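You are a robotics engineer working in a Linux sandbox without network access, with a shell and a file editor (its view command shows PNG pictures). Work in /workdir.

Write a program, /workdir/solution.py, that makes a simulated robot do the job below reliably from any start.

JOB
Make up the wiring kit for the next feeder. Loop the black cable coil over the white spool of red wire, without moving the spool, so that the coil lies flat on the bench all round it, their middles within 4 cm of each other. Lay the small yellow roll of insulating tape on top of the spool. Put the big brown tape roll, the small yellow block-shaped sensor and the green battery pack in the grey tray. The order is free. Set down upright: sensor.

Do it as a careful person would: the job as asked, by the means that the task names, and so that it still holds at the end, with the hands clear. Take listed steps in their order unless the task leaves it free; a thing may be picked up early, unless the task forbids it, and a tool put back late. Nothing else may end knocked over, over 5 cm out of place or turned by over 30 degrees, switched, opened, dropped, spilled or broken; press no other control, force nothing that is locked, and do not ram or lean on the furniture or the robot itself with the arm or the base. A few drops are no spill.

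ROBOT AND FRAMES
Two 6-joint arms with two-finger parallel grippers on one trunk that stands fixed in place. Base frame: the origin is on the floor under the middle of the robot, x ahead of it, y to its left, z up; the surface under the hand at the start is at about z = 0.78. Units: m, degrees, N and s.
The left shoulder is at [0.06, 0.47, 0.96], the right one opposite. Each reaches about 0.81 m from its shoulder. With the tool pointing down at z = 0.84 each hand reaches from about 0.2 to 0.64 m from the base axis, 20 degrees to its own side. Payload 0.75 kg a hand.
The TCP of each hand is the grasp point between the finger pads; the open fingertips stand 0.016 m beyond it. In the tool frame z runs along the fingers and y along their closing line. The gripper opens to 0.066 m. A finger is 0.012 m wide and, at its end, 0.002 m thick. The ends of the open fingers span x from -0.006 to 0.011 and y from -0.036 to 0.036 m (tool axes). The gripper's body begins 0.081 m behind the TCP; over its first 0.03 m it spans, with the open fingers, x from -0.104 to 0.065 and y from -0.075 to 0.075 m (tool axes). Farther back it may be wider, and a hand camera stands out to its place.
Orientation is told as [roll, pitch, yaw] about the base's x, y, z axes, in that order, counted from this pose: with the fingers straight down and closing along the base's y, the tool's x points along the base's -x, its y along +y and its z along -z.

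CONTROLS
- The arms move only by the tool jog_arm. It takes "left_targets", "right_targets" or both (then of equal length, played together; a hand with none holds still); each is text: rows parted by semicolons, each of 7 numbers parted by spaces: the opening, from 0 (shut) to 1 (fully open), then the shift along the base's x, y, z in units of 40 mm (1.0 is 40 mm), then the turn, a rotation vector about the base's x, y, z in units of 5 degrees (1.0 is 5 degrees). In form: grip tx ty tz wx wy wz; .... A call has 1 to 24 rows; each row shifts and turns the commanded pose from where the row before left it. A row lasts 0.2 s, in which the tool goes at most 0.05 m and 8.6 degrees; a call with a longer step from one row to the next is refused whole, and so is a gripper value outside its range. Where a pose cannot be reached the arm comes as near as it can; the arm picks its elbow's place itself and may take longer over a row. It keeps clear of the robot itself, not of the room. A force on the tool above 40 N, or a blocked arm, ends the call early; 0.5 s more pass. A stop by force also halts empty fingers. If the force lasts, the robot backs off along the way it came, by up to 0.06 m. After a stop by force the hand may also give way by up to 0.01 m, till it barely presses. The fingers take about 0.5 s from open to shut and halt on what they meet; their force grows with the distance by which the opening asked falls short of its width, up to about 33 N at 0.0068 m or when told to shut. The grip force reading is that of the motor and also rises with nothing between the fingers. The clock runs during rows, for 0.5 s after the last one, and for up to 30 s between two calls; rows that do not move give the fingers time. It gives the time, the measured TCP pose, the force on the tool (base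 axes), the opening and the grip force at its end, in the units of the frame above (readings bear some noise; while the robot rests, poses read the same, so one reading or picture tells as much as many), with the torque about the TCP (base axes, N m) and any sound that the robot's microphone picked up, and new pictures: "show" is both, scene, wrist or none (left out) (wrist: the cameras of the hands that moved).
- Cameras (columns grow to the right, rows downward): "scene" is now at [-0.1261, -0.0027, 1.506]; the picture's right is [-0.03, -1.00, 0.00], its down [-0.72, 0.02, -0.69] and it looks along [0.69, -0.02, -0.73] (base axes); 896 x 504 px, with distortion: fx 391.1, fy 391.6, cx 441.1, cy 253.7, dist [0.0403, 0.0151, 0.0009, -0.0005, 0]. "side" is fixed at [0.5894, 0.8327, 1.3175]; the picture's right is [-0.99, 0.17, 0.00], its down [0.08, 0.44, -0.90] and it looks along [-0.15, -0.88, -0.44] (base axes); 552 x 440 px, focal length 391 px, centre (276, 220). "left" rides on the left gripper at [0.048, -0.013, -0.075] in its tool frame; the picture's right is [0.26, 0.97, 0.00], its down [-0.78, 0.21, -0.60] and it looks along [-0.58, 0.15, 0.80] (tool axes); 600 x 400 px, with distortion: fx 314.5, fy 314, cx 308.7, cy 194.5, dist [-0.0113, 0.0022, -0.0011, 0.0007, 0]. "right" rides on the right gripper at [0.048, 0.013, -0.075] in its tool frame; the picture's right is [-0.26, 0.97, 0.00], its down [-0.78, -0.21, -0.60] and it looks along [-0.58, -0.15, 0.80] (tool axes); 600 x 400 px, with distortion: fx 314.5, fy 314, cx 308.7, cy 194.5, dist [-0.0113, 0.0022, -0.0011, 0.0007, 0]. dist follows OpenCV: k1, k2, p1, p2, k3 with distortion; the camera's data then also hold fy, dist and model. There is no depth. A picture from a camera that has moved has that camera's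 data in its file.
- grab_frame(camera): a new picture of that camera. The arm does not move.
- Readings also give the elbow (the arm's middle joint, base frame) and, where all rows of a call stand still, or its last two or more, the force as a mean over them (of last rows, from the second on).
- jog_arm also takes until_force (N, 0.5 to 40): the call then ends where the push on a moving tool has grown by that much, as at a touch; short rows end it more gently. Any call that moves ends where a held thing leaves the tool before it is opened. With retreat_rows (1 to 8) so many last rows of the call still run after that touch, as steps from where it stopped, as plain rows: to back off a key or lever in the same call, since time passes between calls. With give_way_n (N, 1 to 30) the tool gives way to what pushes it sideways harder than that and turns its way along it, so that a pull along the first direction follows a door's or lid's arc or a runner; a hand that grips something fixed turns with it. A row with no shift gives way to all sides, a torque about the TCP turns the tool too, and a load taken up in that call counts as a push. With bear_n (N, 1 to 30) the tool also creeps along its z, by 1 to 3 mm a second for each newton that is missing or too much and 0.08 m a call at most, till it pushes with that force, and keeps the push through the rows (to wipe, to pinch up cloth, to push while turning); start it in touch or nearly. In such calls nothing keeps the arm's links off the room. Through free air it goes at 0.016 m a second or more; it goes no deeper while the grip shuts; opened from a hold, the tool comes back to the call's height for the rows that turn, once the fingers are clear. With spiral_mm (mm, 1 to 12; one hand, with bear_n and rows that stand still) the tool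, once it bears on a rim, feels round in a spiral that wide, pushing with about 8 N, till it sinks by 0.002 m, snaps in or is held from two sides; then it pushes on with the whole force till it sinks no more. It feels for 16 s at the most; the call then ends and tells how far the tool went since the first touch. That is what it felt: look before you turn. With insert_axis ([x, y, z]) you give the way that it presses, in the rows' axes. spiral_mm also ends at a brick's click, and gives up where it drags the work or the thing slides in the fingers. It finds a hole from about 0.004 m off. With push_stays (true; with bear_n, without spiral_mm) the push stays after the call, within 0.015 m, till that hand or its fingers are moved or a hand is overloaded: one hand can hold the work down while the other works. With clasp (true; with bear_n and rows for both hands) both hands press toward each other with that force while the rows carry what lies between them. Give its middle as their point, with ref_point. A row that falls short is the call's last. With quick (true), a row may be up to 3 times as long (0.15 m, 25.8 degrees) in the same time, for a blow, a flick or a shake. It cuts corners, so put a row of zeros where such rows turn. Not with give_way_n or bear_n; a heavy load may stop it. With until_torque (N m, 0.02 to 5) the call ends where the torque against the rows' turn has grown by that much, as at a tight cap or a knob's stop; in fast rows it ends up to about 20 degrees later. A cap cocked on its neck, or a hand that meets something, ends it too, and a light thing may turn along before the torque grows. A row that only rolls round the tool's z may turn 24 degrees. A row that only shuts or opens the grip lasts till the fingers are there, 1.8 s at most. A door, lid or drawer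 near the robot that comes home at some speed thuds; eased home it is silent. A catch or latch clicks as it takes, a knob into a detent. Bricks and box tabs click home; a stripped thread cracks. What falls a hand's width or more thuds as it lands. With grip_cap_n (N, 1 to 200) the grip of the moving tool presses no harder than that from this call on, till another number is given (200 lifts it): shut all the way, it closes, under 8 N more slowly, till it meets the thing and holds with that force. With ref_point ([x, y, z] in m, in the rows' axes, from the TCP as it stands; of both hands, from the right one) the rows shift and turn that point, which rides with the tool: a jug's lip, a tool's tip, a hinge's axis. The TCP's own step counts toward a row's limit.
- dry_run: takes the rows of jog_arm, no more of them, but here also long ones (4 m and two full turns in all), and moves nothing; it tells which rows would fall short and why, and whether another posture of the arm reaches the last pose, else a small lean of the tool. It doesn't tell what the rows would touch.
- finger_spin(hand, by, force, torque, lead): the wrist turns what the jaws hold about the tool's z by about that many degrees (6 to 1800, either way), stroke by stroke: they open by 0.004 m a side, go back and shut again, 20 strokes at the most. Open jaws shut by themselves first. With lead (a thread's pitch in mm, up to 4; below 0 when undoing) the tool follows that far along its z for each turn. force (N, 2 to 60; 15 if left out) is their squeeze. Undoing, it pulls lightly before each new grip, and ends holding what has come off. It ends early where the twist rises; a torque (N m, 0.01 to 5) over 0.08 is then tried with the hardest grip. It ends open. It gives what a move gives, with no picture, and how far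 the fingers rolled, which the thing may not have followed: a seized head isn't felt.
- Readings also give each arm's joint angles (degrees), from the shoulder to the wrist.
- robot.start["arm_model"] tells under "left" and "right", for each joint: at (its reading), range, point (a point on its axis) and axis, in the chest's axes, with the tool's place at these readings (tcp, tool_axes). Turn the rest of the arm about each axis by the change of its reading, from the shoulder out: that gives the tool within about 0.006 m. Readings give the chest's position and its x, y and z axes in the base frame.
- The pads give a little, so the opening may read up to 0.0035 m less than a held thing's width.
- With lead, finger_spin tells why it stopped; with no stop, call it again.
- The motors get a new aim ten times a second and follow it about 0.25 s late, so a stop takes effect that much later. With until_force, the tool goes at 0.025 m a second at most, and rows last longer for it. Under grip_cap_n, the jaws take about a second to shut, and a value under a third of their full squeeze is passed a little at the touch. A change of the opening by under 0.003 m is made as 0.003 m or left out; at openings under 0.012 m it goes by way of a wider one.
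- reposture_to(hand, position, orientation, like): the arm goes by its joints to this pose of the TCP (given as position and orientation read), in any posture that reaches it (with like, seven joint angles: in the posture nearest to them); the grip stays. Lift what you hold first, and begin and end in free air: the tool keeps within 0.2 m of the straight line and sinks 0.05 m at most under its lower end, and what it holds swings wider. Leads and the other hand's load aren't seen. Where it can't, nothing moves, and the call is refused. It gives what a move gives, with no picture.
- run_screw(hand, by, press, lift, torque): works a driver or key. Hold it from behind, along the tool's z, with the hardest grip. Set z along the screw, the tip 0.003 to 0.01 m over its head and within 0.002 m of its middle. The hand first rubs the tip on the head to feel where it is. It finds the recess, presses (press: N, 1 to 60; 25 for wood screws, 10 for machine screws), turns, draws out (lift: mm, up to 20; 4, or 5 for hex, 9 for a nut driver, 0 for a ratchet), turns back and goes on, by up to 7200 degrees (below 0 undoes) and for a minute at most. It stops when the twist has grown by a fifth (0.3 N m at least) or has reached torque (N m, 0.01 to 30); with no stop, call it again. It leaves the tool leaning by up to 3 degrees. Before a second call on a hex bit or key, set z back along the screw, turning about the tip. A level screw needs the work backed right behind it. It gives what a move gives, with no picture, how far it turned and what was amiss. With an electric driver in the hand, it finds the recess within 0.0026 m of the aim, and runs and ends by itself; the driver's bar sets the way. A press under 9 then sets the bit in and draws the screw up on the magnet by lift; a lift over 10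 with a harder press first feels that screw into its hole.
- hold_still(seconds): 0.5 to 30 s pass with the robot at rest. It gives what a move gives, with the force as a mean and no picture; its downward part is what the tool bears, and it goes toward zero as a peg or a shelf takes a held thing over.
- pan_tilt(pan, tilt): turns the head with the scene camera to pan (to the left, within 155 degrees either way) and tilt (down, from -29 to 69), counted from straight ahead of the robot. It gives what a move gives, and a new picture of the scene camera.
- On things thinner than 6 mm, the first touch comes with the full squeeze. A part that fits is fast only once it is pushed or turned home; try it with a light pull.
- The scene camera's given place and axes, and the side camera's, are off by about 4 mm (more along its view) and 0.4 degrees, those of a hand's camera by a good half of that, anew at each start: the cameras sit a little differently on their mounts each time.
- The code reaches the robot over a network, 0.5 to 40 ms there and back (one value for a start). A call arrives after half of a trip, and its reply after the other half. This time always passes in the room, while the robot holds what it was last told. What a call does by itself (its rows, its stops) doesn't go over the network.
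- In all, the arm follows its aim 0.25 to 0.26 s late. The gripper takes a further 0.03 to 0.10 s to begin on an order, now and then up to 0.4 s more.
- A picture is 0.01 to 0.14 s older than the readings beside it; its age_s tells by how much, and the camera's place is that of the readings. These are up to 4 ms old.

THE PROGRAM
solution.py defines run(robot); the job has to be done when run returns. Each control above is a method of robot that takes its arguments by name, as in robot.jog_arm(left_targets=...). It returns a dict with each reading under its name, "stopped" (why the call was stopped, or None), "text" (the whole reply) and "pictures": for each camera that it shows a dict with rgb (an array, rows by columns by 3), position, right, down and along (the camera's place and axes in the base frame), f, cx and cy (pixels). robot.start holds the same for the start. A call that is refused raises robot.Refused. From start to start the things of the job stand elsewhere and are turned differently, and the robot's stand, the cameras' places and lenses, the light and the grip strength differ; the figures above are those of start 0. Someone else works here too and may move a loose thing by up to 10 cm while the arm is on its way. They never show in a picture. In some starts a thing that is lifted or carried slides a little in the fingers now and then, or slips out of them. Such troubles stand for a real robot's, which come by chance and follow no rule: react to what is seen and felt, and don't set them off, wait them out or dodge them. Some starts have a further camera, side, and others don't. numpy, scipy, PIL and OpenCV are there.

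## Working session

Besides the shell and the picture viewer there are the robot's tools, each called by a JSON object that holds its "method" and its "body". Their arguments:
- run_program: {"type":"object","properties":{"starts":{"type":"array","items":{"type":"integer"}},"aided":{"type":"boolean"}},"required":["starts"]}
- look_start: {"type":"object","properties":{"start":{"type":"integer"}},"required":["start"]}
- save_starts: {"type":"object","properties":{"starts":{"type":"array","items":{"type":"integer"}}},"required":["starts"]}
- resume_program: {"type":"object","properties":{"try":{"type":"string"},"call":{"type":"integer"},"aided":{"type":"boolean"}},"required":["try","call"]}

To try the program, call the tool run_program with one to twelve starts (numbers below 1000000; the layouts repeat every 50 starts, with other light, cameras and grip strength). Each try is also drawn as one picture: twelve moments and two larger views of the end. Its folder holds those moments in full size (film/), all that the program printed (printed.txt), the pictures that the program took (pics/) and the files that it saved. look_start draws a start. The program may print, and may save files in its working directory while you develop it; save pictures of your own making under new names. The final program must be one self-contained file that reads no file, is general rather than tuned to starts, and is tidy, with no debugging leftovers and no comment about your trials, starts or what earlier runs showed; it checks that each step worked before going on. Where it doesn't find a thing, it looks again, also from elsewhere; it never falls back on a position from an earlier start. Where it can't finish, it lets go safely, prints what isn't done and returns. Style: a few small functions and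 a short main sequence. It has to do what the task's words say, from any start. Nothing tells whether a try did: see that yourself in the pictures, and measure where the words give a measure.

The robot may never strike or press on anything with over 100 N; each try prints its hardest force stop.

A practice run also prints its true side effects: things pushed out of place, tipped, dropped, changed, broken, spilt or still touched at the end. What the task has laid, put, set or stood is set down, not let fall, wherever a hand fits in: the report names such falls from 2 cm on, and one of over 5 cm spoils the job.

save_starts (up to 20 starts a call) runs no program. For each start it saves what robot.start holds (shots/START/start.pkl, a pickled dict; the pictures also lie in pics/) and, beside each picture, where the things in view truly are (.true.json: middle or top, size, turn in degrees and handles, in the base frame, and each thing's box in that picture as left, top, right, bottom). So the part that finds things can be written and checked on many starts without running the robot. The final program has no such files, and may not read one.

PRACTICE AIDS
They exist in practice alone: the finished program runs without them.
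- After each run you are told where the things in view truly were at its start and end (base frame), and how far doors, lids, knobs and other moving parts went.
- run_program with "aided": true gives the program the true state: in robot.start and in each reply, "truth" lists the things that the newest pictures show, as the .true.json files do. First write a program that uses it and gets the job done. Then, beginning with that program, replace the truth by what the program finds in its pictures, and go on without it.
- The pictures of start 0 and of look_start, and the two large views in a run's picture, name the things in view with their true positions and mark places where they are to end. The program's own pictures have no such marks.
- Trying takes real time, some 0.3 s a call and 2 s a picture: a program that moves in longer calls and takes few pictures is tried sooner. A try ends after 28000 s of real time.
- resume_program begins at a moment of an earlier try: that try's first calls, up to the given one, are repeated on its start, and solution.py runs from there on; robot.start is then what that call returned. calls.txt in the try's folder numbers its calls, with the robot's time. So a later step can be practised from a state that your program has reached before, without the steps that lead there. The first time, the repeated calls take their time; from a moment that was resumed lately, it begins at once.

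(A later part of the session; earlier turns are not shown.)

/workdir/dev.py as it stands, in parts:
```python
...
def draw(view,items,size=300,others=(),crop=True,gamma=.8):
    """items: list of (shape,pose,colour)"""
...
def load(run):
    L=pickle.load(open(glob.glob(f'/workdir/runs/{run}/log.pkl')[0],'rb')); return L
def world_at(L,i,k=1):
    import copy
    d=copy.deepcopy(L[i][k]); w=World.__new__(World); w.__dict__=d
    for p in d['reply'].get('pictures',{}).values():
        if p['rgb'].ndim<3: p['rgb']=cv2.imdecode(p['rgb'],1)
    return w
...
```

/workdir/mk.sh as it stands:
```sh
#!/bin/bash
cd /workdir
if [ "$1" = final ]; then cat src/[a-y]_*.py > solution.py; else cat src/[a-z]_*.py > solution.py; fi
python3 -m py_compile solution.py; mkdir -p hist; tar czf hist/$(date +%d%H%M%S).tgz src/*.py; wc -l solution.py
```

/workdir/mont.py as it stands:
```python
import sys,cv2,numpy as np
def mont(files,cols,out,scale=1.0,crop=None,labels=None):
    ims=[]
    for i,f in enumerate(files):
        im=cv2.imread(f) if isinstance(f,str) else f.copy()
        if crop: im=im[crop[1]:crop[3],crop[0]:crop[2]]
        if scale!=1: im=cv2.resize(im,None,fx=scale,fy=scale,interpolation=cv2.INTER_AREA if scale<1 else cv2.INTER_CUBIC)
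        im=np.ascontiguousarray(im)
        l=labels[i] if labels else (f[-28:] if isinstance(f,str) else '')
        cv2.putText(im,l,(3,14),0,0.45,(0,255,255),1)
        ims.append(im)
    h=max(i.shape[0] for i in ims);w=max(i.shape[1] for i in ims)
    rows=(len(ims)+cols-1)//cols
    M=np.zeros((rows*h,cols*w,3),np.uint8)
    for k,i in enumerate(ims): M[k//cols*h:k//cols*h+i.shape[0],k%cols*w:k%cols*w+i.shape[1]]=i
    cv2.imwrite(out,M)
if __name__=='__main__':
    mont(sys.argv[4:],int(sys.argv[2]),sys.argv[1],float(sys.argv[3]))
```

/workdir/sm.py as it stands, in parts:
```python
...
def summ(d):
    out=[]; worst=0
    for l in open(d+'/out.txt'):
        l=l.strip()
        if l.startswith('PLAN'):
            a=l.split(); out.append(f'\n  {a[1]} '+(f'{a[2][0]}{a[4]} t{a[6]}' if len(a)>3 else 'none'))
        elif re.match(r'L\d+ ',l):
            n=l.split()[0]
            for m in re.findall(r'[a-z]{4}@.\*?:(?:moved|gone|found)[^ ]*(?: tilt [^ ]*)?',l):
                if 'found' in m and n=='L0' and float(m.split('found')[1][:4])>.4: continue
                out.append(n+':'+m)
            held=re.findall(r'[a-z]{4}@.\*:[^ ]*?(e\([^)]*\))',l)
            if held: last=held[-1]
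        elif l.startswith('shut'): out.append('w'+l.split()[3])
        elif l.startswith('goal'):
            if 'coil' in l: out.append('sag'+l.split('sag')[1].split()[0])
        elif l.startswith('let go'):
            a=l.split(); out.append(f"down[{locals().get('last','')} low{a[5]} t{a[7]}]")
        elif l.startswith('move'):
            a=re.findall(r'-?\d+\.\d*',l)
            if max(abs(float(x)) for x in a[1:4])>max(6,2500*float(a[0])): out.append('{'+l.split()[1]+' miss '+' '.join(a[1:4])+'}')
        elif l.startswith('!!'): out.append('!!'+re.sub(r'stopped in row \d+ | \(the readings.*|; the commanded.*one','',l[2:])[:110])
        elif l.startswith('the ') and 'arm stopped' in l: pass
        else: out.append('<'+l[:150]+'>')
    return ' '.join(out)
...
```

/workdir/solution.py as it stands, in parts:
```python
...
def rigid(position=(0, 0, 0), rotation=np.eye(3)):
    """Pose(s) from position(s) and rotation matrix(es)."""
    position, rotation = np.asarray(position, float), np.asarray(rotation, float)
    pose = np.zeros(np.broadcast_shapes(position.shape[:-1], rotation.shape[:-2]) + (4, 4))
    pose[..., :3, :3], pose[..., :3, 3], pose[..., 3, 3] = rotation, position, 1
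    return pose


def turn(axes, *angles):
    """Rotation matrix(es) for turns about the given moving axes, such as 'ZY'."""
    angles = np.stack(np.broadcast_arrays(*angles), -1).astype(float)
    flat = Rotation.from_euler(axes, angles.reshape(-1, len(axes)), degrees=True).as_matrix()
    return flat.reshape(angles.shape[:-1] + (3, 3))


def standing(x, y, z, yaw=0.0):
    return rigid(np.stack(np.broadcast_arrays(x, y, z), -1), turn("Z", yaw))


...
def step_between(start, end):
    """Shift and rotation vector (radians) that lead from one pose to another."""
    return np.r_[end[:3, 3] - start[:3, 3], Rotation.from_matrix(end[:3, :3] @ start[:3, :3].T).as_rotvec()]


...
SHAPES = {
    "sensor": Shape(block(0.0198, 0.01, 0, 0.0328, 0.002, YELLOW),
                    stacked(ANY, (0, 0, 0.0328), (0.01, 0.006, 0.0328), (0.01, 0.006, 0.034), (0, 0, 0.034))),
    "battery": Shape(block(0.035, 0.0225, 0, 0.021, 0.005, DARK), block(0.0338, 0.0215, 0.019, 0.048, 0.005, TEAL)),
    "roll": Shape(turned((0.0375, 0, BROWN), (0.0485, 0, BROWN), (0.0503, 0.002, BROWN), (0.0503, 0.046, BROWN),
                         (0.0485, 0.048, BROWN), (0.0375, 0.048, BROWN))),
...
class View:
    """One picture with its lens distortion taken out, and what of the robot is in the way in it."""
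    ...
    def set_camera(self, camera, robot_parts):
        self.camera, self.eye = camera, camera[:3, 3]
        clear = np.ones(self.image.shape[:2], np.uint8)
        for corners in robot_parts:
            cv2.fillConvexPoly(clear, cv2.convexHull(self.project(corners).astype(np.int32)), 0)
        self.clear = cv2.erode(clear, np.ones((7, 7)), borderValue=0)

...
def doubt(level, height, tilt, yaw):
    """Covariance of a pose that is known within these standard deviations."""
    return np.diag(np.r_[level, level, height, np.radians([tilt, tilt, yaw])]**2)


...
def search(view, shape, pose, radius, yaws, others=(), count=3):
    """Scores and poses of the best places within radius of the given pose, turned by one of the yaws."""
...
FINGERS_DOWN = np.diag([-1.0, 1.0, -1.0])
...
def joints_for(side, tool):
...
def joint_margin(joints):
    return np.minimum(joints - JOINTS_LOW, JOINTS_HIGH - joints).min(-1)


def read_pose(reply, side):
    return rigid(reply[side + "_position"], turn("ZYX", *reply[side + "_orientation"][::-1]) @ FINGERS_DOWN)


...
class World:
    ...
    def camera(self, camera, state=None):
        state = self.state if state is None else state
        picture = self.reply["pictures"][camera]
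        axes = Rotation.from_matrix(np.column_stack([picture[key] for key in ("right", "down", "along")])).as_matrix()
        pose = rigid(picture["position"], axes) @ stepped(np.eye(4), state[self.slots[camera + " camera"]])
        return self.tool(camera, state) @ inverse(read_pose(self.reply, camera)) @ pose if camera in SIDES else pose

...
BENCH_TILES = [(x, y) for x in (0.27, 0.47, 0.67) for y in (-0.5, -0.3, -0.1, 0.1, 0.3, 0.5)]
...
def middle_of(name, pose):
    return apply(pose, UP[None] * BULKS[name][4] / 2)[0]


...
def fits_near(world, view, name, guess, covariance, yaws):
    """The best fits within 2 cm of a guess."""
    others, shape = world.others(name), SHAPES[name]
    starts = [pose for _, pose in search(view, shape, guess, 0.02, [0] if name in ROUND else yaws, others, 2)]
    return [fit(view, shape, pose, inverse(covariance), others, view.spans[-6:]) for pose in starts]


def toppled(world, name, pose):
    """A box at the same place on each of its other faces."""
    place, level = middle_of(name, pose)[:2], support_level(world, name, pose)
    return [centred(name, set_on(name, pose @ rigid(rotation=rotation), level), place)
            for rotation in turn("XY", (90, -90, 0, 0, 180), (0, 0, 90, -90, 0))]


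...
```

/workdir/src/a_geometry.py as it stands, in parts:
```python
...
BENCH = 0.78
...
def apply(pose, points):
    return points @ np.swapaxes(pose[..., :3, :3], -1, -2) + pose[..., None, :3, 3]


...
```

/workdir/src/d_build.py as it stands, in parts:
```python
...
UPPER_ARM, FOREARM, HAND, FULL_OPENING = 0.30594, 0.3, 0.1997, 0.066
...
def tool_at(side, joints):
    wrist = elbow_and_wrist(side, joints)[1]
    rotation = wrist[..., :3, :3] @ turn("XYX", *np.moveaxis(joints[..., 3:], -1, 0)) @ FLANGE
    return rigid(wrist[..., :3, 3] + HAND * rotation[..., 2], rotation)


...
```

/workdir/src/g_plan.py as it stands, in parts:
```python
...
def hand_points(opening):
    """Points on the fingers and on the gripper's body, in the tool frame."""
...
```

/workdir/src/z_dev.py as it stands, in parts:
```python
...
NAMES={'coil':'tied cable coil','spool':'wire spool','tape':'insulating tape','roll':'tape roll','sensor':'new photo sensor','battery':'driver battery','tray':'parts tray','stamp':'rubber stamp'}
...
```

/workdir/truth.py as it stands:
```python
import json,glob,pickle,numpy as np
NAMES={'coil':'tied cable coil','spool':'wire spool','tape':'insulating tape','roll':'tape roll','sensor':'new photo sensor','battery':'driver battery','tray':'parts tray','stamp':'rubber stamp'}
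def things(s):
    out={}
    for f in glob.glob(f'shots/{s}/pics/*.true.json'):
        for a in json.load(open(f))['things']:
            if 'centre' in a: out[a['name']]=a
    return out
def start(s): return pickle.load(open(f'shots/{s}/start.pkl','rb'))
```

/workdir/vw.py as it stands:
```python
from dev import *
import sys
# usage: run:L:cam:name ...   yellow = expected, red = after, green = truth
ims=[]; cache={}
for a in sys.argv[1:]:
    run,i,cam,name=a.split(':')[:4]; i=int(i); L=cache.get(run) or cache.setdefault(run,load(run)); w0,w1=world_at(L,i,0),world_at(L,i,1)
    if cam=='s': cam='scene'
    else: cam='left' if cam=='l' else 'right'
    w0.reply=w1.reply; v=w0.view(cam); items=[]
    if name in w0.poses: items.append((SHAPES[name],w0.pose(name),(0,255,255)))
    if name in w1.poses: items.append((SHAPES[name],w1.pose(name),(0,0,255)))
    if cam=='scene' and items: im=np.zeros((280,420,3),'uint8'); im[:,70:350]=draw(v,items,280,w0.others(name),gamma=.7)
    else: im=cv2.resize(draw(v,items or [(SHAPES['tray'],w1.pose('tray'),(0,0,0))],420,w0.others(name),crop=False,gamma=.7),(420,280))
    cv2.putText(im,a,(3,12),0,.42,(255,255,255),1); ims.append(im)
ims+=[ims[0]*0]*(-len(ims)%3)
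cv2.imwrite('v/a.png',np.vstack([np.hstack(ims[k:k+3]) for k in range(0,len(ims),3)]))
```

{"method": "run_program", "body": {"starts": [19,20,21,23], "aided": true}}

```text
start 19: the program ran to its end; ended at 550 s after 262 calls; force stops 0; side effects: tape was dropped, not set down; insulating tape was dropped, not set down; coil was dropped, not set down; battery was dropped, not set down; tape roll was let fall 9 cm into its place; picture: runs/016_start19/film.png
truly, at the start (base frame, m): tied cable coil middle [0.417, -0.354, 0.805], turned 2.0 degrees; assembly bench near end top [0.6, -0.2, 0.78], turned 180.0 degrees; insulating tape middle [0.254, -0.093, 0.789], turned -177.0 degrees; wire spool middle [0.515, -0.137, 0.812], turned 180.0 degrees; tape roll middle [0.285, 0.135, 0.804], turned 116.0 degrees; parts tray top [0.562, 0.132, 0.784], turned -100.0 degrees; new photo sensor middle [0.407, 0.283, 0.797], turned 90.0 degrees; driver battery middle [0.309, 0.305, 0.804], turned 161.0 degrees; parts tray middle [0.562, 0.132, 0.795], turned -100.0 degrees; rubber stamp middle [0.4, 0.45, 0.819], turned 180.0 degrees; pliers middle [0.649, 0.357, 0.788], turned 180.0 degrees
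truly, at the end (base frame, m): tied cable coil middle [0.517, -0.14, 0.805], turned 60.0 degrees; assembly bench near end top [0.6, -0.2, 0.78], turned 180.0 degrees; insulating tape middle [0.517, -0.137, 0.853], turned 148.0 degrees; wire spool middle [0.515, -0.137, 0.812], turned 180.0 degrees; tape roll middle [0.549, 0.101, 0.807], turned 131.0 degrees; parts tray top [0.562, 0.132, 0.784], turned -100.0 degrees; new photo sensor middle [0.604, 0.164, 0.8], turned -147.0 degrees; driver battery middle [0.554, 0.193, 0.807], turned 170.0 degrees; test feeder plug middle [0.4, -0.6, 0.828], turned 180.0 degrees; rubber stamp middle [0.4, 0.45, 0.819], turned 180.0 degrees; ink pad middle [0.36, 0.62, 0.788], turned 180.0 degrees; test feeder outfeed shaft middle [0.454, -0.827, 0.896], turned to 0.0 degrees (shut 0.0, open 360.0); test feeder outfeed shaft middle [0.489, -0.827, 0.913], turned to 0.0 degrees (shut 0.0, open 360.0); test feeder outfeed shaft middle [0.525, -0.827, 0.931], turned to 0.0 degrees (shut 0.0, open 360.0); test feeder outfeed shaft middle [0.561, -0.827, 0.949], turned to 0.0 degrees (shut 0.0, open 360.0); test feeder gate knob middle [0.55, -0.858, 1.138], turned to 90.0 degrees (shut 0.0, open 180.0)
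truly, parts that move: test feeder outfeed shaft turns from 0 (shut) to 360 (open) degrees: 0 at the start, 0 to 0 on the way, 0 at the end; test feeder gate slides from 0 (shut) to 8 (open) mm: 3.7 at the start, 3.7 to 3.7 on the way, 3.7 at the end; test feeder outfeed shaft turns from 0 (shut) to 360 (open) degrees: 0 at the start, 0 to 0 on the way, 0 at the end; test feeder outfeed shaft turns from 0 (shut) to 360 (open) degrees: 0 at the start, 0 to 0 on the way, 0 at the end; test feeder outfeed shaft turns from 0 (shut) to 360 (open) degrees: 0 at the start, 0 to 0 on the way, 0 at the end; test feeder outfeed shaft turns from 0 (shut) to 360 (open) degrees: 0 at the start, 0 to 0 on the way, 0 at the end; test feeder gate knob turns from 0 (shut) to 180 (open) degrees: 90 at the start, 90 to 90 on the way, 90 at the end; test feeder outfeed shaft turns from 0 (shut) to 360 (open) degrees: 0 at the start, 0 to 0 on the way, 0 at the end

start 20: the program ran to its end; ended at 639 s after 290 calls; force stops 0; side effects: battery was dropped, not set down; driver battery was let fall 11 cm into its place; picture: runs/016_start20/film.png
truly, at the start (base frame, m): tied cable coil middle [0.501, -0.286, 0.805], turned 63.0 degrees; assembly bench near end top [0.6, -0.15, 0.78], turned 180.0 degrees; insulating tape middle [0.257, 0.01, 0.789], turned 116.0 degrees; wire spool middle [0.393, -0.049, 0.812], turned 180.0 degrees; tape roll middle [0.366, 0.271, 0.804], turned 11.0 degrees; parts tray top [0.589, 0.149, 0.784], turned 164.0 degrees; new photo sensor middle [0.31, 0.379, 0.797], turned -20.0 degrees; driver battery middle [0.287, 0.449, 0.804], turned 47.0 degrees; rubber stamp middle [0.4, 0.5, 0.819], turned 180.0 degrees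; parts tray middle [0.589, 0.149, 0.795], turned 164.0 degrees; pliers middle [0.649, 0.407, 0.788], turned 180.0 degrees; test record pad middle [0.62, 0.55, 0.783], turned 180.0 degrees
truly, at the end (base frame, m): tied cable coil middle [0.389, -0.049, 0.805], turned 118.0 degrees; assembly bench near end top [0.6, -0.15, 0.78], turned 180.0 degrees; insulating tape middle [0.394, -0.047, 0.853], turned 94.0 degrees; wire spool middle [0.393, -0.049, 0.812], turned 180.0 degrees; tape roll middle [0.613, 0.137, 0.807], turned 72.0 degrees; parts tray top [0.588, 0.149, 0.784], turned 164.0 degrees; new photo sensor middle [0.542, 0.205, 0.8], turned -15.0 degrees; driver battery middle [0.415, 0.195, 0.802], turned 71.0 degrees; test feeder plug middle [0.4, -0.55, 0.828], turned 180.0 degrees; rubber stamp middle [0.4, 0.5, 0.819], turned 180.0 degrees; ink pad middle [0.36, 0.67, 0.788], turned 180.0 degrees; test feeder outfeed shaft middle [0.454, -0.777, 0.896], turned to 0.0 degrees (shut 0.0, open 360.0); test feeder outfeed shaft middle [0.489, -0.777, 0.913], turned to 0.0 degrees (shut 0.0, open 360.0); test feeder outfeed shaft middle [0.525, -0.777, 0.931], turned to 0.0 degrees (shut 0.0, open 360.0); test feeder outfeed shaft middle [0.561, -0.777, 0.949], turned to 0.0 degrees (shut 0.0, open 360.0); test feeder gate knob middle [0.55, -0.808, 1.138], turned to 90.0 degrees (shut 0.0, open 180.0)
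truly, parts that move: test feeder outfeed shaft turns from 0 (shut) to 360 (open) degrees: 0 at the start, 0 to 0 on the way, 0 at the end; test feeder outfeed shaft turns from 0 (shut) to 360 (open) degrees: 0 at the start, 0 to 0 on the way, 0 at the end; test feeder outfeed shaft turns from 0 (shut) to 360 (open) degrees: 0 at the start, 0 to 0 on the way, 0 at the end; test feeder outfeed shaft turns from 0 (shut) to 360 (open) degrees: 0 at the start, 0 to 0 on the way, 0 at the end; test feeder gate slides from 0 (shut) to 8 (open) mm: 3.7 at the start, 3.7 to 3.7 on the way, 3.7 at the end; test feeder gate knob turns from 0 (shut) to 180 (open) degrees: 90 at the start, 90 to 90 on the way, 90 at the end; test feeder outfeed shaft turns from 0 (shut) to 360 (open) degrees: 0 at the start, 0 to 0 on the way, 0 at the end

start 21: the program ran to its end; ended at 853 s after 391 calls; force stops 9, the hardest at 47 N; side effects: new sensor tipped; tape roll was let fall 3 cm into its place; picture: runs/016_start21/film.png
truly, at the start (base frame, m): tied cable coil middle [0.371, -0.37, 0.805], turned 177.0 degrees; assembly bench near end top [0.6, -0.2, 0.78], turned -180.0 degrees; insulating tape middle [0.341, -0.065, 0.789], turned -151.0 degrees; wire spool middle [0.46, -0.119, 0.812], turned -180.0 degrees; tape roll middle [0.349, 0.131, 0.804], turned 106.0 degrees; parts tray top [0.544, 0.145, 0.784], turned 112.0 degrees; new photo sensor middle [0.316, 0.267, 0.797], turned 31.0 degrees; driver battery middle [0.491, 0.38, 0.804], turned -89.0 degrees; parts tray middle [0.544, 0.145, 0.795], turned 112.0 degrees; rubber stamp middle [0.4, 0.45, 0.819], turned -180.0 degrees
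truly, at the end (base frame, m): 
truly, parts that move: test feeder outfeed shaft turns from 0 (shut) to 360 (open) degrees: 0 at the start, 0 to 0 on the way, 0 at the end; test feeder outfeed shaft turns from 0 (shut) to 360 (open) degrees: 0 at the start, 0 to 0 on the way, 0 at the end; test feeder outfeed shaft turns from 0 (shut) to 360 (open) degrees: 0 at the start, 0 to 0 on the way, 0 at the end; test feeder outfeed shaft turns from 0 (shut) to 360 (open) degrees: 0 at the start, 0 to 0 on the way, 0 at the end; test feeder gate knob turns from 0 (shut) to 180 (open) degrees: 90 at the start, 90 to 90 on the way, 90 at the end; test feeder gate slides from 0 (shut) to 8 (open) mm: 3.7 at the start, 3.7 to 3.7 on the way, 3.7 at the end; test feeder outfeed shaft turns from 0 (shut) to 360 (open) degrees: 0 at the start, 0 to 0 on the way, 0 at the end; test feeder outfeed shaft turns from 0 (shut) to 360 (open) degrees: 0 at the start, 0 to 0 on the way, 0 at the end

start 23: the program ran to its end; ended at 696 s after 364 calls; force stops 0; side effects: new sensor tipped; battery is still touched; tape was dropped, not set down; new sensor was dropped, not set down; tape roll was let fall 10 cm into its place; new photo sensor was let fall 12 cm into its place; picture: runs/016_start23/film.png
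truly, at the start (base frame, m): tied cable coil middle [0.401, -0.266, 0.805], turned -1.0 degrees; assembly bench near end top [0.6, -0.15, 0.78], turned -180.0 degrees; insulating tape middle [0.251, -0.065, 0.789], turned 114.0 degrees; wire spool middle [0.367, -0.082, 0.812], turned -180.0 degrees; tape roll middle [0.273, 0.117, 0.804], turned 59.0 degrees; parts tray top [0.582, 0.208, 0.784], turned -88.0 degrees; new photo sensor middle [0.285, 0.272, 0.797], turned -44.0 degrees; driver battery middle [0.38, 0.401, 0.804], turned -14.0 degrees; parts tray middle [0.582, 0.208, 0.795], turned -88.0 degrees; rubber stamp middle [0.4, 0.5, 0.819], turned -180.0 degrees
truly, at the end (base frame, m): tied cable coil middle [0.364, -0.085, 0.805], turned 29.0 degrees; assembly bench near end top [0.6, -0.15, 0.78], turned -180.0 degrees; insulating tape middle [0.366, -0.081, 0.853], turned 133.0 degrees; wire spool middle [0.367, -0.082, 0.812], turned -180.0 degrees; tape roll middle [0.576, 0.164, 0.807], turned 90.0 degrees; parts tray top [0.582, 0.208, 0.784], turned -88.0 degrees; new photo sensor middle [0.255, 0.235, 0.79], turned -42.0 degrees; driver battery middle [0.552, 0.255, 0.877], turned -88.0 degrees; parts tray middle [0.582, 0.208, 0.795], turned -88.0 degrees; pliers middle [0.649, 0.408, 0.788], turned 180.0 degrees; test feeder plug middle [0.4, -0.55, 0.828], turned -180.0 degrees; spanner middle [0.8, 0.3, 0.784], turned -150.0 degrees; rubber stamp middle [0.4, 0.5, 0.819], turned -180.0 degrees; test record pad middle [0.62, 0.55, 0.783], turned -180.0 degrees; test feeder outfeed shaft middle [0.454, -0.777, 0.896], turned to 0.0 degrees (shut 0.0, open 360.0); test feeder outfeed shaft middle [0.489, -0.777, 0.913], turned to 0.0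 degrees (shut 0.0, open 360.0)
truly, parts that move: test feeder outfeed shaft turns from 0 (shut) to 360 (open) degrees: 0 at the start, 0 to 0 on the way, 0 at the end; test feeder outfeed shaft turns from 0 (shut) to 360 (open) degrees: 0 at the start, 0 to 0 on the way, 0 at the end; test feeder outfeed shaft turns from 0 (shut) to 360 (open) degrees: 0 at the start, 0 to 0 on the way, 0 at the end; test feeder outfeed shaft turns from 0 (shut) to 360 (open) degrees: 0 at the start, 0 to 0 on the way, 0 at the end; test feeder gate knob turns from 0 (shut) to 180 (open) degrees: 90 at the start, 90 to 90 on the way, 90 at the end; test feeder gate slides from 0 (shut) to 8 (open) mm: 3.7 at the start, 3.7 to 3.7 on the way, 3.7 at the end; test feeder outfeed shaft turns from 0 (shut) to 360 (open) degrees: 0 at the start, 0 to 0 on the way, 0 at the end; test feeder outfeed shaft turns from 0 (shut) to 360 (open) degrees: 0 at the start, 0 to 0 on the way, 0 at the end
```

```bash
cd /workdir; sed -i 's/out.append(f.\\n  {a\[1\]} .+/out.append(f"| {a[1]} "+/' sm.py; python3 - <<'E'
s=open('sm.py').read()
s=s.replace("elif l.startswith('the ') and 'arm stopped' in l: pass","elif 'arm stopped' in l: pass").replace("'<'+l[:150]+'>'","'<'+l[:150].replace('Setback: ','').replace(' is not where it was','')+'>'").replace("[:110])","[:110].replace('the force on the tool passed its limit at','F').replace(' hand)',')'))")
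open('sm.py','w').write(s)
E
python3 sm.py 016 | sed 's/down\[[^]]*\]/down/g' | cut -c1-2600
```

```text
== 016_start19 | tape r1.8 t-0 w0.0135 <DROP tape 0.0 c 15> !! 16 None ['heard: thud'] w0.0 <dropped on purpose> L5:tape@s:found0.69/1.0e(1,1,1) | tape r1.7 t-0 w0.0135 down | coil r2.7 t-0 w0.0494 <DROP coil 0.0 c 68> w0.0 <dropped on purpose> L18:coil@s:found0.78/1.0e(7,2,-1) | coil r2.7 t-8 w0.0473 L22:coil@s*:moved0.73/0.6e(7,5,-2 tilt 7/9) sag15 down | roll l1.6 t20 w0.012 <DROP roll 1.0 c 130> !! 131 None ['heard: thud'] w0.0 <dropped on purpose> L32:roll@s:found0.70/0.9e(8,3,1) | sensor l0.4 t15 w0.0387 <DROP sensor 0.6 c 152> w0.0 <dropped on purpose> L37:sens@s:found0.64/1.0e(8,3,0,2d tilt 90/90) | sensor l5.4 t52 w0.0387 down | battery l3.5 t15 w0.0445 <DROP battery 0.0 c 219> !! 220 None ['heard: thud'] w0.0 <dropped on purpose> L51:batt@s:found0.68/1.0e(9,1,0,0d) | battery l3.3 t15 w0.0445 down | None none | None none <The kit is made up.> <cpu 149 calls 262 looks 61>
== 016_start20 | tape r1.5 t-0 w0.0131 <DROP tape 0.3 c 18> !! 19 None ['heard: thud'] w0.0 <dropped on purpose> L5:tape@s:found0.68/1.0e(-4,1,1) | tape r1.5 t-0 w0.0133 down | coil r2.8 t-0 w0.0503 L17:coil@s*:moved0.61/0.5e(-3,-3,-2 tilt 11/15) <DROP coil 0.3 c 77> w0.0 <dropped on purpose> L18:coil@s:found0.70/1.0e(-6,2,-1) | coil r2.8 t8 w0.0488 L22:coil@s*:moved0.76/0.6e(0,-1,-6 tilt 16/17) sag22 down | roll l2.1 t28 w0.0141 <DROP roll 0.0 c 148> !! 149 None ['heard: thud'] w0.0 <dropped on purpose> L31:roll@s:found0.67/1.0e(-1,-1,0) | roll l2.2 t28 w0.0137 down | sensor l1.4 t7 w0.0188 <DROP sensor 0.3 c 203> !! 204 None ['heard: thud'] w0.0 <dropped on purpose> L44:sens@s:found0.51/1.0e(-2,-2,7,2d tilt 0/90) | sensor l0.6 t15 L45:sens@l:moved0.68/1.0e(0,-1,0,1d tilt 90/90) <the sensor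 (moved)> | sensor l5.7 t52 w0.0388 down | battery l3.7 t15 w0.0445 <DROP battery 1.0 c 269> !! 270 None ['heard: thud'] w0.0 <dropped on purpose> L59:batt@s:found0.35/1.0 L59:batt@l:found0.36/1.0 L59:batt@l:found0.14/0.6 L59:batt@r:found0.22/0.6 L59:batt@r:found0.22/0.4 | None none <Not done: the battery pack is not in the tray> <cpu 184 calls 290 looks 60>
== 016_start21 | tape r1.5 t-0 w0.0127 <DROP tape 0.3 c 17> !! 18 None ['heard: thud'] w0.0 <dropped on purpose> L5:tape@s:found0.65/1.0e(-6,5,1) | tape r1.5 t-0 w0.0137 down | coil r2.7 t8 w0.0505 L17:coil@s*:moved0.69/0.7e(-3,8,2 tilt 8/11) <DROP coil 0.0 c 69> w0.0 <dropped on purpose> L18:coil@s:found0.75/1.0e(1,3,-1) | coil r2.7 t8 w0.0479 L22:coil@s*:moved0.69/0.7e(4,0,-7 tilt 12/14) sag19 down | roll l1.5 t20 w0.0118 <DROP roll 0.6 c 132> w0.0 <dropped on purpose> L31:roll@s:found0.40/1.0e(25,6,-26 tilt 0/90) | roll l1.4 t20 L32:roll@l:gone0.16/0.7e(25,6,-26 tilt 0/90) !! 145 (left): F 44 N | roll l1.4 t20 L33:roll@l:gone0.06/0.7e(24,9,-26 tilt 0/90) !! 154 (left): F 40 N | roll l1.4 t20 L34:roll@l:gone0.07/0.6e(23,11,-26 tilt 0/90) !! 162 (left): F 40 N | roll l1.4 t20 L35:roll@l:gone0.07/0.6e(23,14,-26 tilt 0/90) !! 172 (left): F 42 N | roll l1.4 t20 L36:roll@s:moved0.60/0.2e(26,-1,-26 tilt 0/90) L36:roll@l:gone0.17/0.6e(26,-1,-26 tilt 0/90) <the roll (moved)> | roll l1.4 t20 L37:roll@l:gone0.10/0.6e(26,-1,-26 tilt 0/90) L38:roll@s:moved0.81/1.0e(2,1,0 tilt 0/180) <the roll (moved)> | sensor l0.3 t-0 w0.039 <DROP sensor 0.6 c 207> w0.0 <dropped on purpose> L43:sens@s:found0.54/1.0e(3,2,0,2d tilt 90/90) | sensor l9.3 t-0 w0.0338 down | sensor l5.6 t52 {c261 miss 2.6 -1.1 8.3} !! 263 (left): F 40 N | sensor l5.6 t52 {c276 miss 3.2 -0.2 7.5} !! 278 (left): F 40 N | sensor l5.5 t52 {c290 miss 3.8 -1.9 7.2} !! 293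 (left): F 40 N | sensor l5.5 t52 {c305 miss 3.4 -0.2 6.9} !! 308 (left): F 47 N | sensor l5.5 t52 {c325 miss 3.6 -0.6 6.4} !! 327 (left): F 40 N | battery l1.5 t-0 w0.0445 <DROP battery 0.6 c 350> w0.0 <dropped on purpose> L71:batt@s:found0.46/1.0 | battery l1.4 t-0 w0.0445 down | None none | None none <Not done: the tape roll is not in the tray; the sensor is not upright in the tray> <cpu 268 calls 391 looks 81>
== 016_start23 | tape r1.5 t-0 L2:tape@r:moved0.88/0.4e(5,-1,0) <the tape (moved)> | tape r1.4 t-0 w0.0137 <DROP tape 0.3 c 26> w0.0 <dropped on purpose> L7:tape@s:found0.74/1.0e(4,-2,1 tilt 0/180) | tape r1.4 t-0 w0.0129 down | coil r2.6 t-0 w0.0468 <DROP coil 0.0 c 80> !! 81 None ['heard: thud'] w0.0 <dropped on purpose> L20:coil@s:found0.77/1.0e(4,-3,-1) | coil r2.7 t-0 w0.0507 sag11 down | roll l1.5 t-10 L29:sens@s:gone0.12/0.6e(6,-3,0,0d) w0.0117 <DROP roll 1.0 c 136> !! 137 None ['heard: thud'] w0.0 <dropped on purpose> L33:roll@s:found0.64/0.9e(2,-3,1) | sensor l0.3 t-0 w0.039 <DROP sensor 0.0 c 157> !! 158 None ['heard: thud'] w0.0 <dropped on purpose> L38:sens@s:found0.46/1.0e(0,-1,7,-1d tilt 0/90) | sensor l0.4 t-0 L39:sens@l:moved0.59/1.0e(1,-1,0,1d tilt 90/90) <the sensor (moved)> | sensor l5.6 t52 !! 176 None ["left hand out of reach, approached as far as the arm can: row 2 (row 2: the arm would meet the rob !! 181 None ["left hand out of reach, approached as far as the arm can: row 2 (row 2: the arm would meet the rob !! 182 None ["left hand out of reach, approached as far as the arm can: row 2 (row 2: the arm would meet the rob {c182 miss -1.7 1.3 25.} !! 184 None ["left hand out of reach, approached as far as the arm can: row 1 (row 1: the arm would meet the rob !! 185 None ["left hand out of reach, approached as far as the arm can: row 1 (row 1: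 the arm would meet the rob !! 186 None ["left hand out of reach, approached as far as the arm can: row 1 (row 1: the arm would meet the rob {c186 miss -1.6 1.2 24.9} <the fingers did not get round the sensor> | sensor l5.6 t52 !! 197 None ["left hand out of reach, approached as far as the arm can: row 3 (row 3: the arm would meet the rob !! 199 None ["left hand out of reach, approached as far as the arm can: row 1 (row 1: the arm would meet the rob !! 200 None ["left hand out of reach, approached as far as the arm can: row 1 (row 1: the arm would meet the rob !! 207 None ["left hand out of reach, approached as far as the arm can: row 1 (row 1: the arm would meet the rob !! 208 None ["left hand out of reach, approached as far as the arm can: row 1 (row 1: the arm would meet the rob {c208 miss -2. 2.2 21.8} !! 210 None ["left hand out of reach, approached as far as the arm can: row 1 (row 1: the arm would meet the rob !! 211 None ["left hand out of reach, approached as far as the arm can: row 1 (row 1: the arm would meet the rob !! 212 None ["left hand out of reach, approached as far as the arm can: row 1 (row 1: the arm would meet the rob {c212 miss -1.8 2.1 21.7} <the fingers did not get round th
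```

```bash
cd /workdir; for s in 19 20; do grep -E "let go|DROP|shut" runs/016_start$s/out.txt | cut -c1-110; echo; done; python3 - <<'E'
import pickle,numpy as np
from dev import *
for s in (19,20,21,23):
    L=load(f'016_start{s}'); out=[]; last={}
    for i in range(len(L)):
        d=L[i][1]
        for n,h in d['holders'].items():
            a=[t for t in d['reply'].get('truth',[]) if t['name']==NAMES[n] and 'centre' in t]
            if h and a and n not in last: last[n]=1; out.append(f"{n} L{i} foot {a[0]['foot_top_z'][0]-.78:.3f}")
    print(s,out)
E
```

```text
    shut c12 width 0.0135 33.0
DROP tape 0.0 c 15
    shut c17 width 0.0 22.3
    shut c31 width 0.0135 33.0
    let go c50 tape lowest 0.1 tilt 1.0 F [-12.2, -9.3, 4.8] 0.0135
    shut c65 width 0.0494 32.7
DROP coil 0.0 c 68
    shut c70 width 0.0 26.2
    shut c85 width 0.0473 33.2
    let go c109 coil lowest -1.6 tilt 1.3 F [-1.0, -4.9, 11.9] 0.046
    shut c126 width 0.012 32.9
DROP roll 1.0 c 130
    shut c132 width 0.0 26.2
    shut c148 width 0.0387 32.4
DROP sensor 0.6 c 152
    shut c154 width 0.0 23.6
    shut c170 width 0.0387 33.0
    let go c198 sensor lowest -0.5 tilt 3.1 F [-8.7, 4.7, 8.4] 0.0387
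    shut c215 width 0.0445 32.4
DROP battery 0.0 c 219
    shut c221 width 0.0 25.3
    shut c235 width 0.0445 32.8
    let go c254 battery lowest 0.3 tilt 1.8 F [-5.0, 2.8, 8.2] 0.0445

    shut c14 width 0.0131 33.0
DROP tape 0.3 c 18
    shut c20 width 0.0 25.5
    shut c37 width 0.0133 33.4
    let go c52 tape lowest -1.3 tilt 0.7 F [10.4, 12.4, 12.1] 0.0131
    shut c70 width 0.0503 33.0
DROP coil 0.3 c 77
    shut c79 width 0.0 25.6
    shut c100 width 0.0488 33.0
    let go c126 coil lowest -0.4 tilt 0.1 F [-4.6, -2.3, 16.9] 0.0462
    shut c145 width 0.0141 32.7
DROP roll 0.0 c 148
    shut c150 width 0.0 25.6
    shut c165 width 0.0137 32.5
    let go c179 roll lowest -1.4 tilt 0.7 F [-16.1, 10.4, 4.2] 0.0133
    shut c199 width 0.0188 33.5
DROP sensor 0.3 c 203
    shut c205 width 0.0 26.3
    shut c226 width 0.0388 33.2
    let go c247 sensor lowest 3.3 tilt 0.5 F [-14.5, 4.5, 14.4] 0.0388
    shut c265 width 0.0445 32.8
DROP battery 1.0 c 269
    shut c271 width 0.0 25.9

19 ['tape L4 foot 0.110', 'coil L17 foot 0.095', 'roll L31 foot 0.111', 'sensor L36 foot 0.110', 'battery L50 foot 0.112']
20 ['tape L4 foot 0.112', 'coil L17 foot 0.058', 'roll L30 foot 0.109', 'sensor L43 foot 0.111', 'battery L58 foot 0.109']
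21 ['tape L4 foot 0.111', 'coil L17 foot 0.075', 'roll L30 foot 0.111', 'sensor L42 foot 0.113']
23 ['tape L6 foot 0.112', 'coil L19 foot 0.085', 'roll L32 foot 0.109', 'sensor L37 foot 0.111', 'battery L55 foot 0.120']
```

```bash
cd /workdir; export OMP_NUM_THREADS=1; grep -E "PLAN sensor" runs/016_start{19,20,21,23}/out.txt | cut -c15-130 | uniq | awk 'NR<=11' ; grep "!! 182" runs/016_start23/out.txt | cut -c1-330; tail -22 runs/016_start23/out.txt | grep -v "^  L" | cut -c1-170; python3 - <<'E'
from dev import *
np.set_printoptions(precision=3,suppress=True,linewidth=200)
for run,cs in (('016_start23',(182,)),('016_start21',(261,276,305)),('016_start19',(169,)),('016_start20',(225,))):
  for t in pickle.load(open(f'runs/{run}/trace.pkl','rb')):
    if t[0] in cs:
        T=tool_at(t[1],t[2]); print(run[4:],t[0],t[2].round(),'tcp',T[:3,3],'wrist',T[:3,3]-HAND*T[:3,2],'x',T[:3,0],'body z',(apply(T,hand_points(.06)[1])[:,2].min()-BENCH).round(3),t[4])
E
python3 vw.py 016_start20:59:s:tray 016_start21:31:s:roll 016_start21:32:l:roll 016_start21:80:s:roll 016_start21:55:l:sensor 016_start19:39:l:sensor
```

```text
19/out.txt:PLAN sensor left cost 0.4 tilt 15 w 0.040 q [-32.  39.  68.   7.  47. -24.] goal [0.536 0.195 0.784]
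19/out.txt:PLAN sensor left cost 5.4 tilt 52 w 0.040 q [-13.  29.  65. -42.  89. 137.] goal [0.44 0.24 0.78]
20/out.txt:PLAN sensor left cost 1.4 tilt 7 w 0.020 q [-36.  30.  50.  -3.  63.  26.] goal [0.515 0.13  0.784]
20/out.txt:PLAN sensor left cost 0.6 tilt 15 w 0.040 q [-23.  30.  50. -16.  69.  88.] goal [0.549 0.204 0.784]
20/out.txt:PLAN sensor left cost 5.7 tilt 52 w 0.040 q [-11.  40.  89. -42.  80. 147.] goal [0.365 0.27  0.78 ]
21/out.txt:PLAN sensor left cost 0.3 tilt -0 w 0.040 q [-34.  36.  61.  -0.  65. -56.] goal [0.487 0.178 0.784]
21/out.txt:PLAN sensor left cost 9.3 tilt -0 w 0.035 q [-31.  56. 101.   0.  45. 149.] goal [0.39  0.287 0.79 ]
21/out.txt:PLAN sensor left cost 5.6 tilt 52 w 0.040 q [-16.  43.  96. -56.  68. 141.] goal [0.365 0.21  0.78 ]
21/out.txt:PLAN sensor left cost 5.5 tilt 52 w 0.040 q [-16.  43.  96. -56.  68. 141.] goal [0.365 0.21  0.78 ]
23/out.txt:PLAN sensor left cost 0.3 tilt -0 w 0.040 q [-24.  35.  58.  -0.  67. -26.] goal [0.537 0.254 0.784]
23/out.txt:PLAN sensor left cost 0.4 tilt -0 w 0.040 q [-24.  35.  59.  -0.  66. -26.] goal [0.535 0.255 0.784]
    !! 182 None ["left hand out of reach, approached as far as the arm can: row 2 (row 2: the arm would meet the robot's body; short by 0.008 m and 0.0 degrees)"]
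    move c364 tol 0.002 miss [-0.6  1.   3.4] [-0.1 -0.1  0.1] F [-16.9, 6.8, -5.0]
Traceback (most recent call last):
  File "solution.py", line 1598, in run
    try: _run(_Robot(robot))
         ~~~~^^^^^^^^^^^^^^^
  File "solution.py", line 1525, in run
    if not job.step():
           ~~~~~~~~^^
  File "solution.py", line 1496, in step
    self.resume(holding[0])
    ~~~~~~~~~~~^^^^^^^^^^^^
  File "solution.py", line 1485, in resume
    lower(arm, carry(arm, to_bench=self.tries[arm.load] % 3 == 0 or self.tries[arm.load] > MOST_TRIES))
               ~~~~~^^^^^^^^^^^^^^^^^^^^^^^^^^^^^^^^^^^^^^^^^^^^^^^^^^^^^^^^^^^^^^^^^^^^^^^^^^^^^^^^^^
  File "solution.py", line 1617, in carry
    return _carry(arm,*a,**k)
  File "solution.py", line 1551, in g
    if after: after(r,*a,**k)
              ~~~~~^^^^^^^^^^
TypeError: _cr() got an unexpected keyword argument 'to_bench'

cpu 176 calls 364 looks 65
start23 182 [-73.  58. 110.  36.  63.  33.] tcp [0.245 0.224 0.822] wrist [0.161 0.137 0.981] x [0.508 0.618 0.6  ] body z 0.041 [-2.0, 4.3, 3.8]
start21 261 [-43.  39.  78.  22.  81.  36.] tcp [0.388 0.263 0.806] wrist [0.402 0.146 0.968] x [0.001 0.812 0.584] body z 0.027 [-4.3, 10.6, 24.2]
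start21 276 [-43.  39.  78.  22.  81.  36.] tcp [0.389 0.264 0.806] wrist [0.403 0.147 0.967] x [-0.003  0.81   0.586] body z 0.026 [-11.9, 17.6, 22.5]
start21 305 [-43.  39.  78.  22.  82.  37.] tcp [0.389 0.264 0.806] wrist [0.403 0.147 0.967] x [0.014 0.809 0.588] body z 0.025 [-11.1, 15.1, 21.5]
start19 169 [-49.  33.  69.  35.  75.  56.] tcp [0.441 0.204 0.796] wrist [0.389 0.093 0.954] x [0.42  0.673 0.609] body z 0.013 [-7.4, 10.1, 0.6]
start20 225 [-57.  59. 120.  64.  44.  47.] tcp [0.337 0.268 0.802] wrist [0.223 0.215 0.957] x [0.729 0.277 0.627] body z 0.017 [-1.8, 2.7, 5.7]
```

View /workdir/v/a.png

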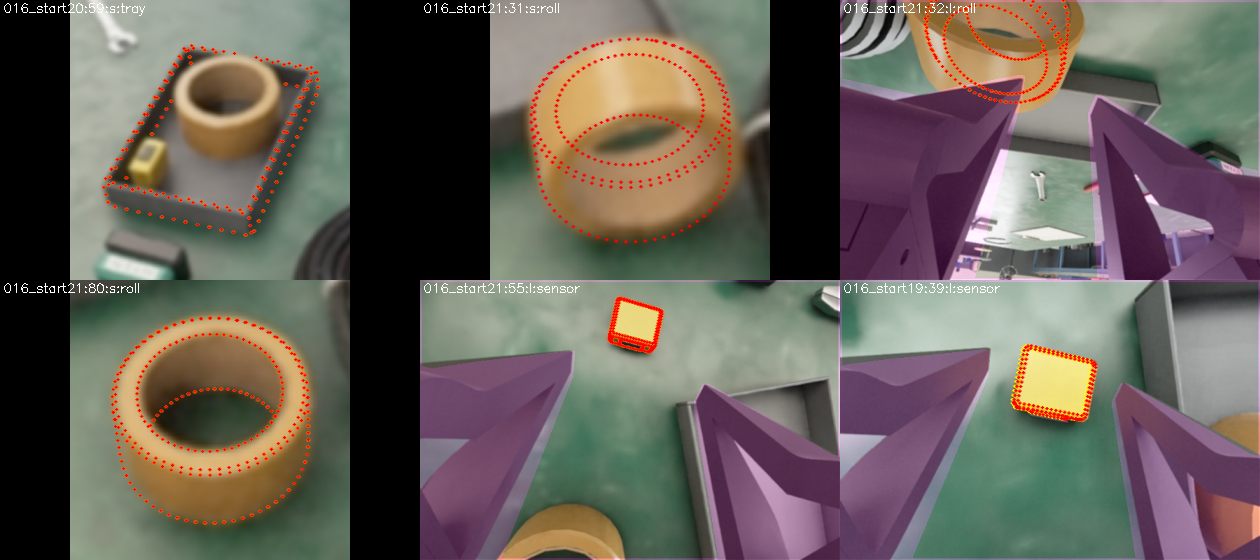

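```bash
cd /workdir; export OMP_NUM_THREADS=1; grep -ho "[a-z]*@[lr]:gone[^ ]*" runs/01[125]*/out.txt | tr '\n' ' '; cat > t20.py <<'E'
from dev import *
from PIL import Image
d='runs/016_start20/pics/'; fs=sorted(glob.glob(d+'*scene.png')); print(fs[-7:])
L=load('016_start20'); w=world_at(L,59,1)
f=[x for x in fs if 'pan_tilt' in open('runs/016_start20/calls.txt').read().split('\n')[int(x.split('/')[-1][:3])-1]][-1]; print(f)
j=json.load(open(f[:-3]+'json')); j['rgb']=np.array(Image.open(f).convert('RGB')); w.reply['pictures']['scene']=j
v=View(j,'scene'); v.set_camera(w.camera('scene'),[])
g=[standing(x,y,BENCH) for x,y in BENCH_TILES]; cov=doubt(.02,.004,.6,20)
found=sorted([e for q in g for e in search(v,SHAPES['battery'],q,.11,np.arange(0,180,36),count=4)],key=lambda e:-e[0])
print([(round(float(s),2),p[:2,3].round(3).tolist()) for s,p in found[:6]])
ims=[]
for p in [standing(.415,.195,BENCH)]+toppled(w,'battery',standing(.415,.195,BENCH)):
    s=max(fits_near(w,v,'battery',p,cov,np.arange(0,180,20)),key=quality); print(round(s.match,2),middle_of('battery',s.pose).round(3))
    ims.append(draw(v,[(SHAPES['battery'],s.pose,(0,0,255))],200))
cv2.imwrite('v/a.png',np.hstack(ims))
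E
python3 t20.py; cat > x4.py <<'E'
def _run(robot):
    rng=np.random.default_rng(0); now=read_pose(robot.start,'left'); out=[]
    while len(out)<260:
        T=rigid([rng.uniform(.17,.36),rng.uniform(-.02,.5),rng.uniform(.79,.93)],turn('ZYZ',rng.uniform(-100,60),-rng.uniform(0,55),rng.uniform(-180,180))@FINGERS_DOWN)
        if joint_margin(joints_for('left',T))<2 or (T[:3,3]-HAND*T[:3,2])[0]>.26: continue
        q=np.linspace(joints_for('left',now),joints_for('left',T),9); P=tool_at('left',q)
        rows=';'.join(' '.join(f'{v:.4f}' for v in (1,*s[:3]/.04,*np.degrees(s[3:])/5)) for s in [step_between(a,b) for a,b in zip(P,P[1:])])
        out.append((T,robot.r.dry_run(left_targets=rows)['text']))
    pickle.dump(out,open('dry.pkl','wb'))
E
./mk.sh; cat x4.py >> solution.py
```

```text
spoo@r:gone0.11/0.3e(-3,-1,0) spoo@r:gone0.20/0.3e(-4,-1,0) spoo@r:gone0.21/0.3e(-1,-1,0) batt@l:gone0.05/1.0e(2,-2,0,-0d) spoo@r:gone0.19/0.5e(-2,0,0) tape@r:gone0.44/0.2e(-1,-4,1) sens@l:gone0.12/0.6e(0,-1,1,0d) batt@l:gone0.29/1.0e(0,-2,1,0d) tape@r:gone0.94/0.1e(-59,-39,1) ['runs/016_start20/pics/280_scene.png', 'runs/016_start20/pics/285_scene.png', 'runs/016_start20/pics/293_scene.png', 'runs/016_start20/pics/296_scene.png', 'runs/016_start20/pics/299_scene.png', 'runs/016_start20/pics/303_scene.png', 'runs/016_start20/pics/306_scene.png']
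1605 solution.pyTraceback (most recent call last):
  File "/workdir/t20.py", line 5, in <module>
    f=[x for x in fs if 'pan_tilt' in open('runs/016_start20/calls.txt').read().split('\n')[int(x.split('/')[-1][:3])-1]][-1]; print(f)
                                      ~~~~~~~~~~~~~~~~~~~~~~~~~~~~~~~~~~~~~~~~~~~~~~~~~~~~~^^^^^^^^^^^^^^^^^^^^^^^^^^^^^
IndexError: list index out of range
```

View /workdir/v/a.png

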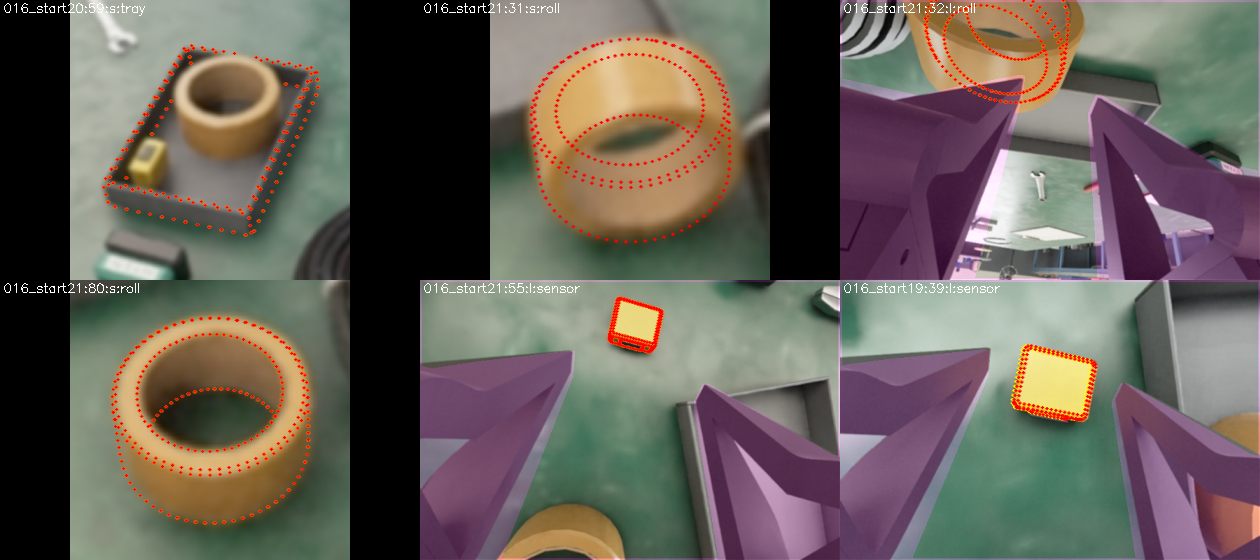

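{"method": "run_program", "body": {"starts": [0], "aided": true}}

```text
start 0: the program ran to its end; ended at 4 s after 260 calls; force stops 0; side effects: none; picture: runs/017_start0/film.png
truly, at the start (base frame, m): tied cable coil middle [0.472, -0.365, 0.805], turned -94.0 degrees; assembly bench near end top [0.6, -0.2, 0.78], turned 180.0 degrees; insulating tape middle [0.318, -0.147, 0.789], turned -68.0 degrees; wire spool middle [0.521, -0.145, 0.812], turned 180.0 degrees; tape roll middle [0.311, 0.112, 0.804], turned 5.0 degrees; parts tray top [0.582, 0.053, 0.784], turned 25.0 degrees; new photo sensor middle [0.311, 0.21, 0.797], turned -59.0 degrees; driver battery middle [0.473, 0.279, 0.804], turned 57.0 degrees; parts tray middle [0.582, 0.053, 0.795], turned 25.0 degrees; rubber stamp middle [0.4, 0.45, 0.819], turned 180.0 degrees
truly, at the end (base frame, m): tied cable coil middle [0.472, -0.365, 0.805], turned -94.0 degrees; assembly bench near end top [0.6, -0.2, 0.78], turned 180.0 degrees; insulating tape middle [0.318, -0.147, 0.789], turned -68.0 degrees; wire spool middle [0.521, -0.145, 0.812], turned 180.0 degrees; tape roll middle [0.311, 0.112, 0.804], turned 5.0 degrees; parts tray top [0.582, 0.053, 0.784], turned 25.0 degrees; new photo sensor middle [0.311, 0.21, 0.797], turned -59.0 degrees; driver battery middle [0.473, 0.279, 0.804], turned 57.0 degrees; parts tray middle [0.582, 0.053, 0.795], turned 25.0 degrees; rubber stamp middle [0.4, 0.45, 0.819], turned 180.0 degrees
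```

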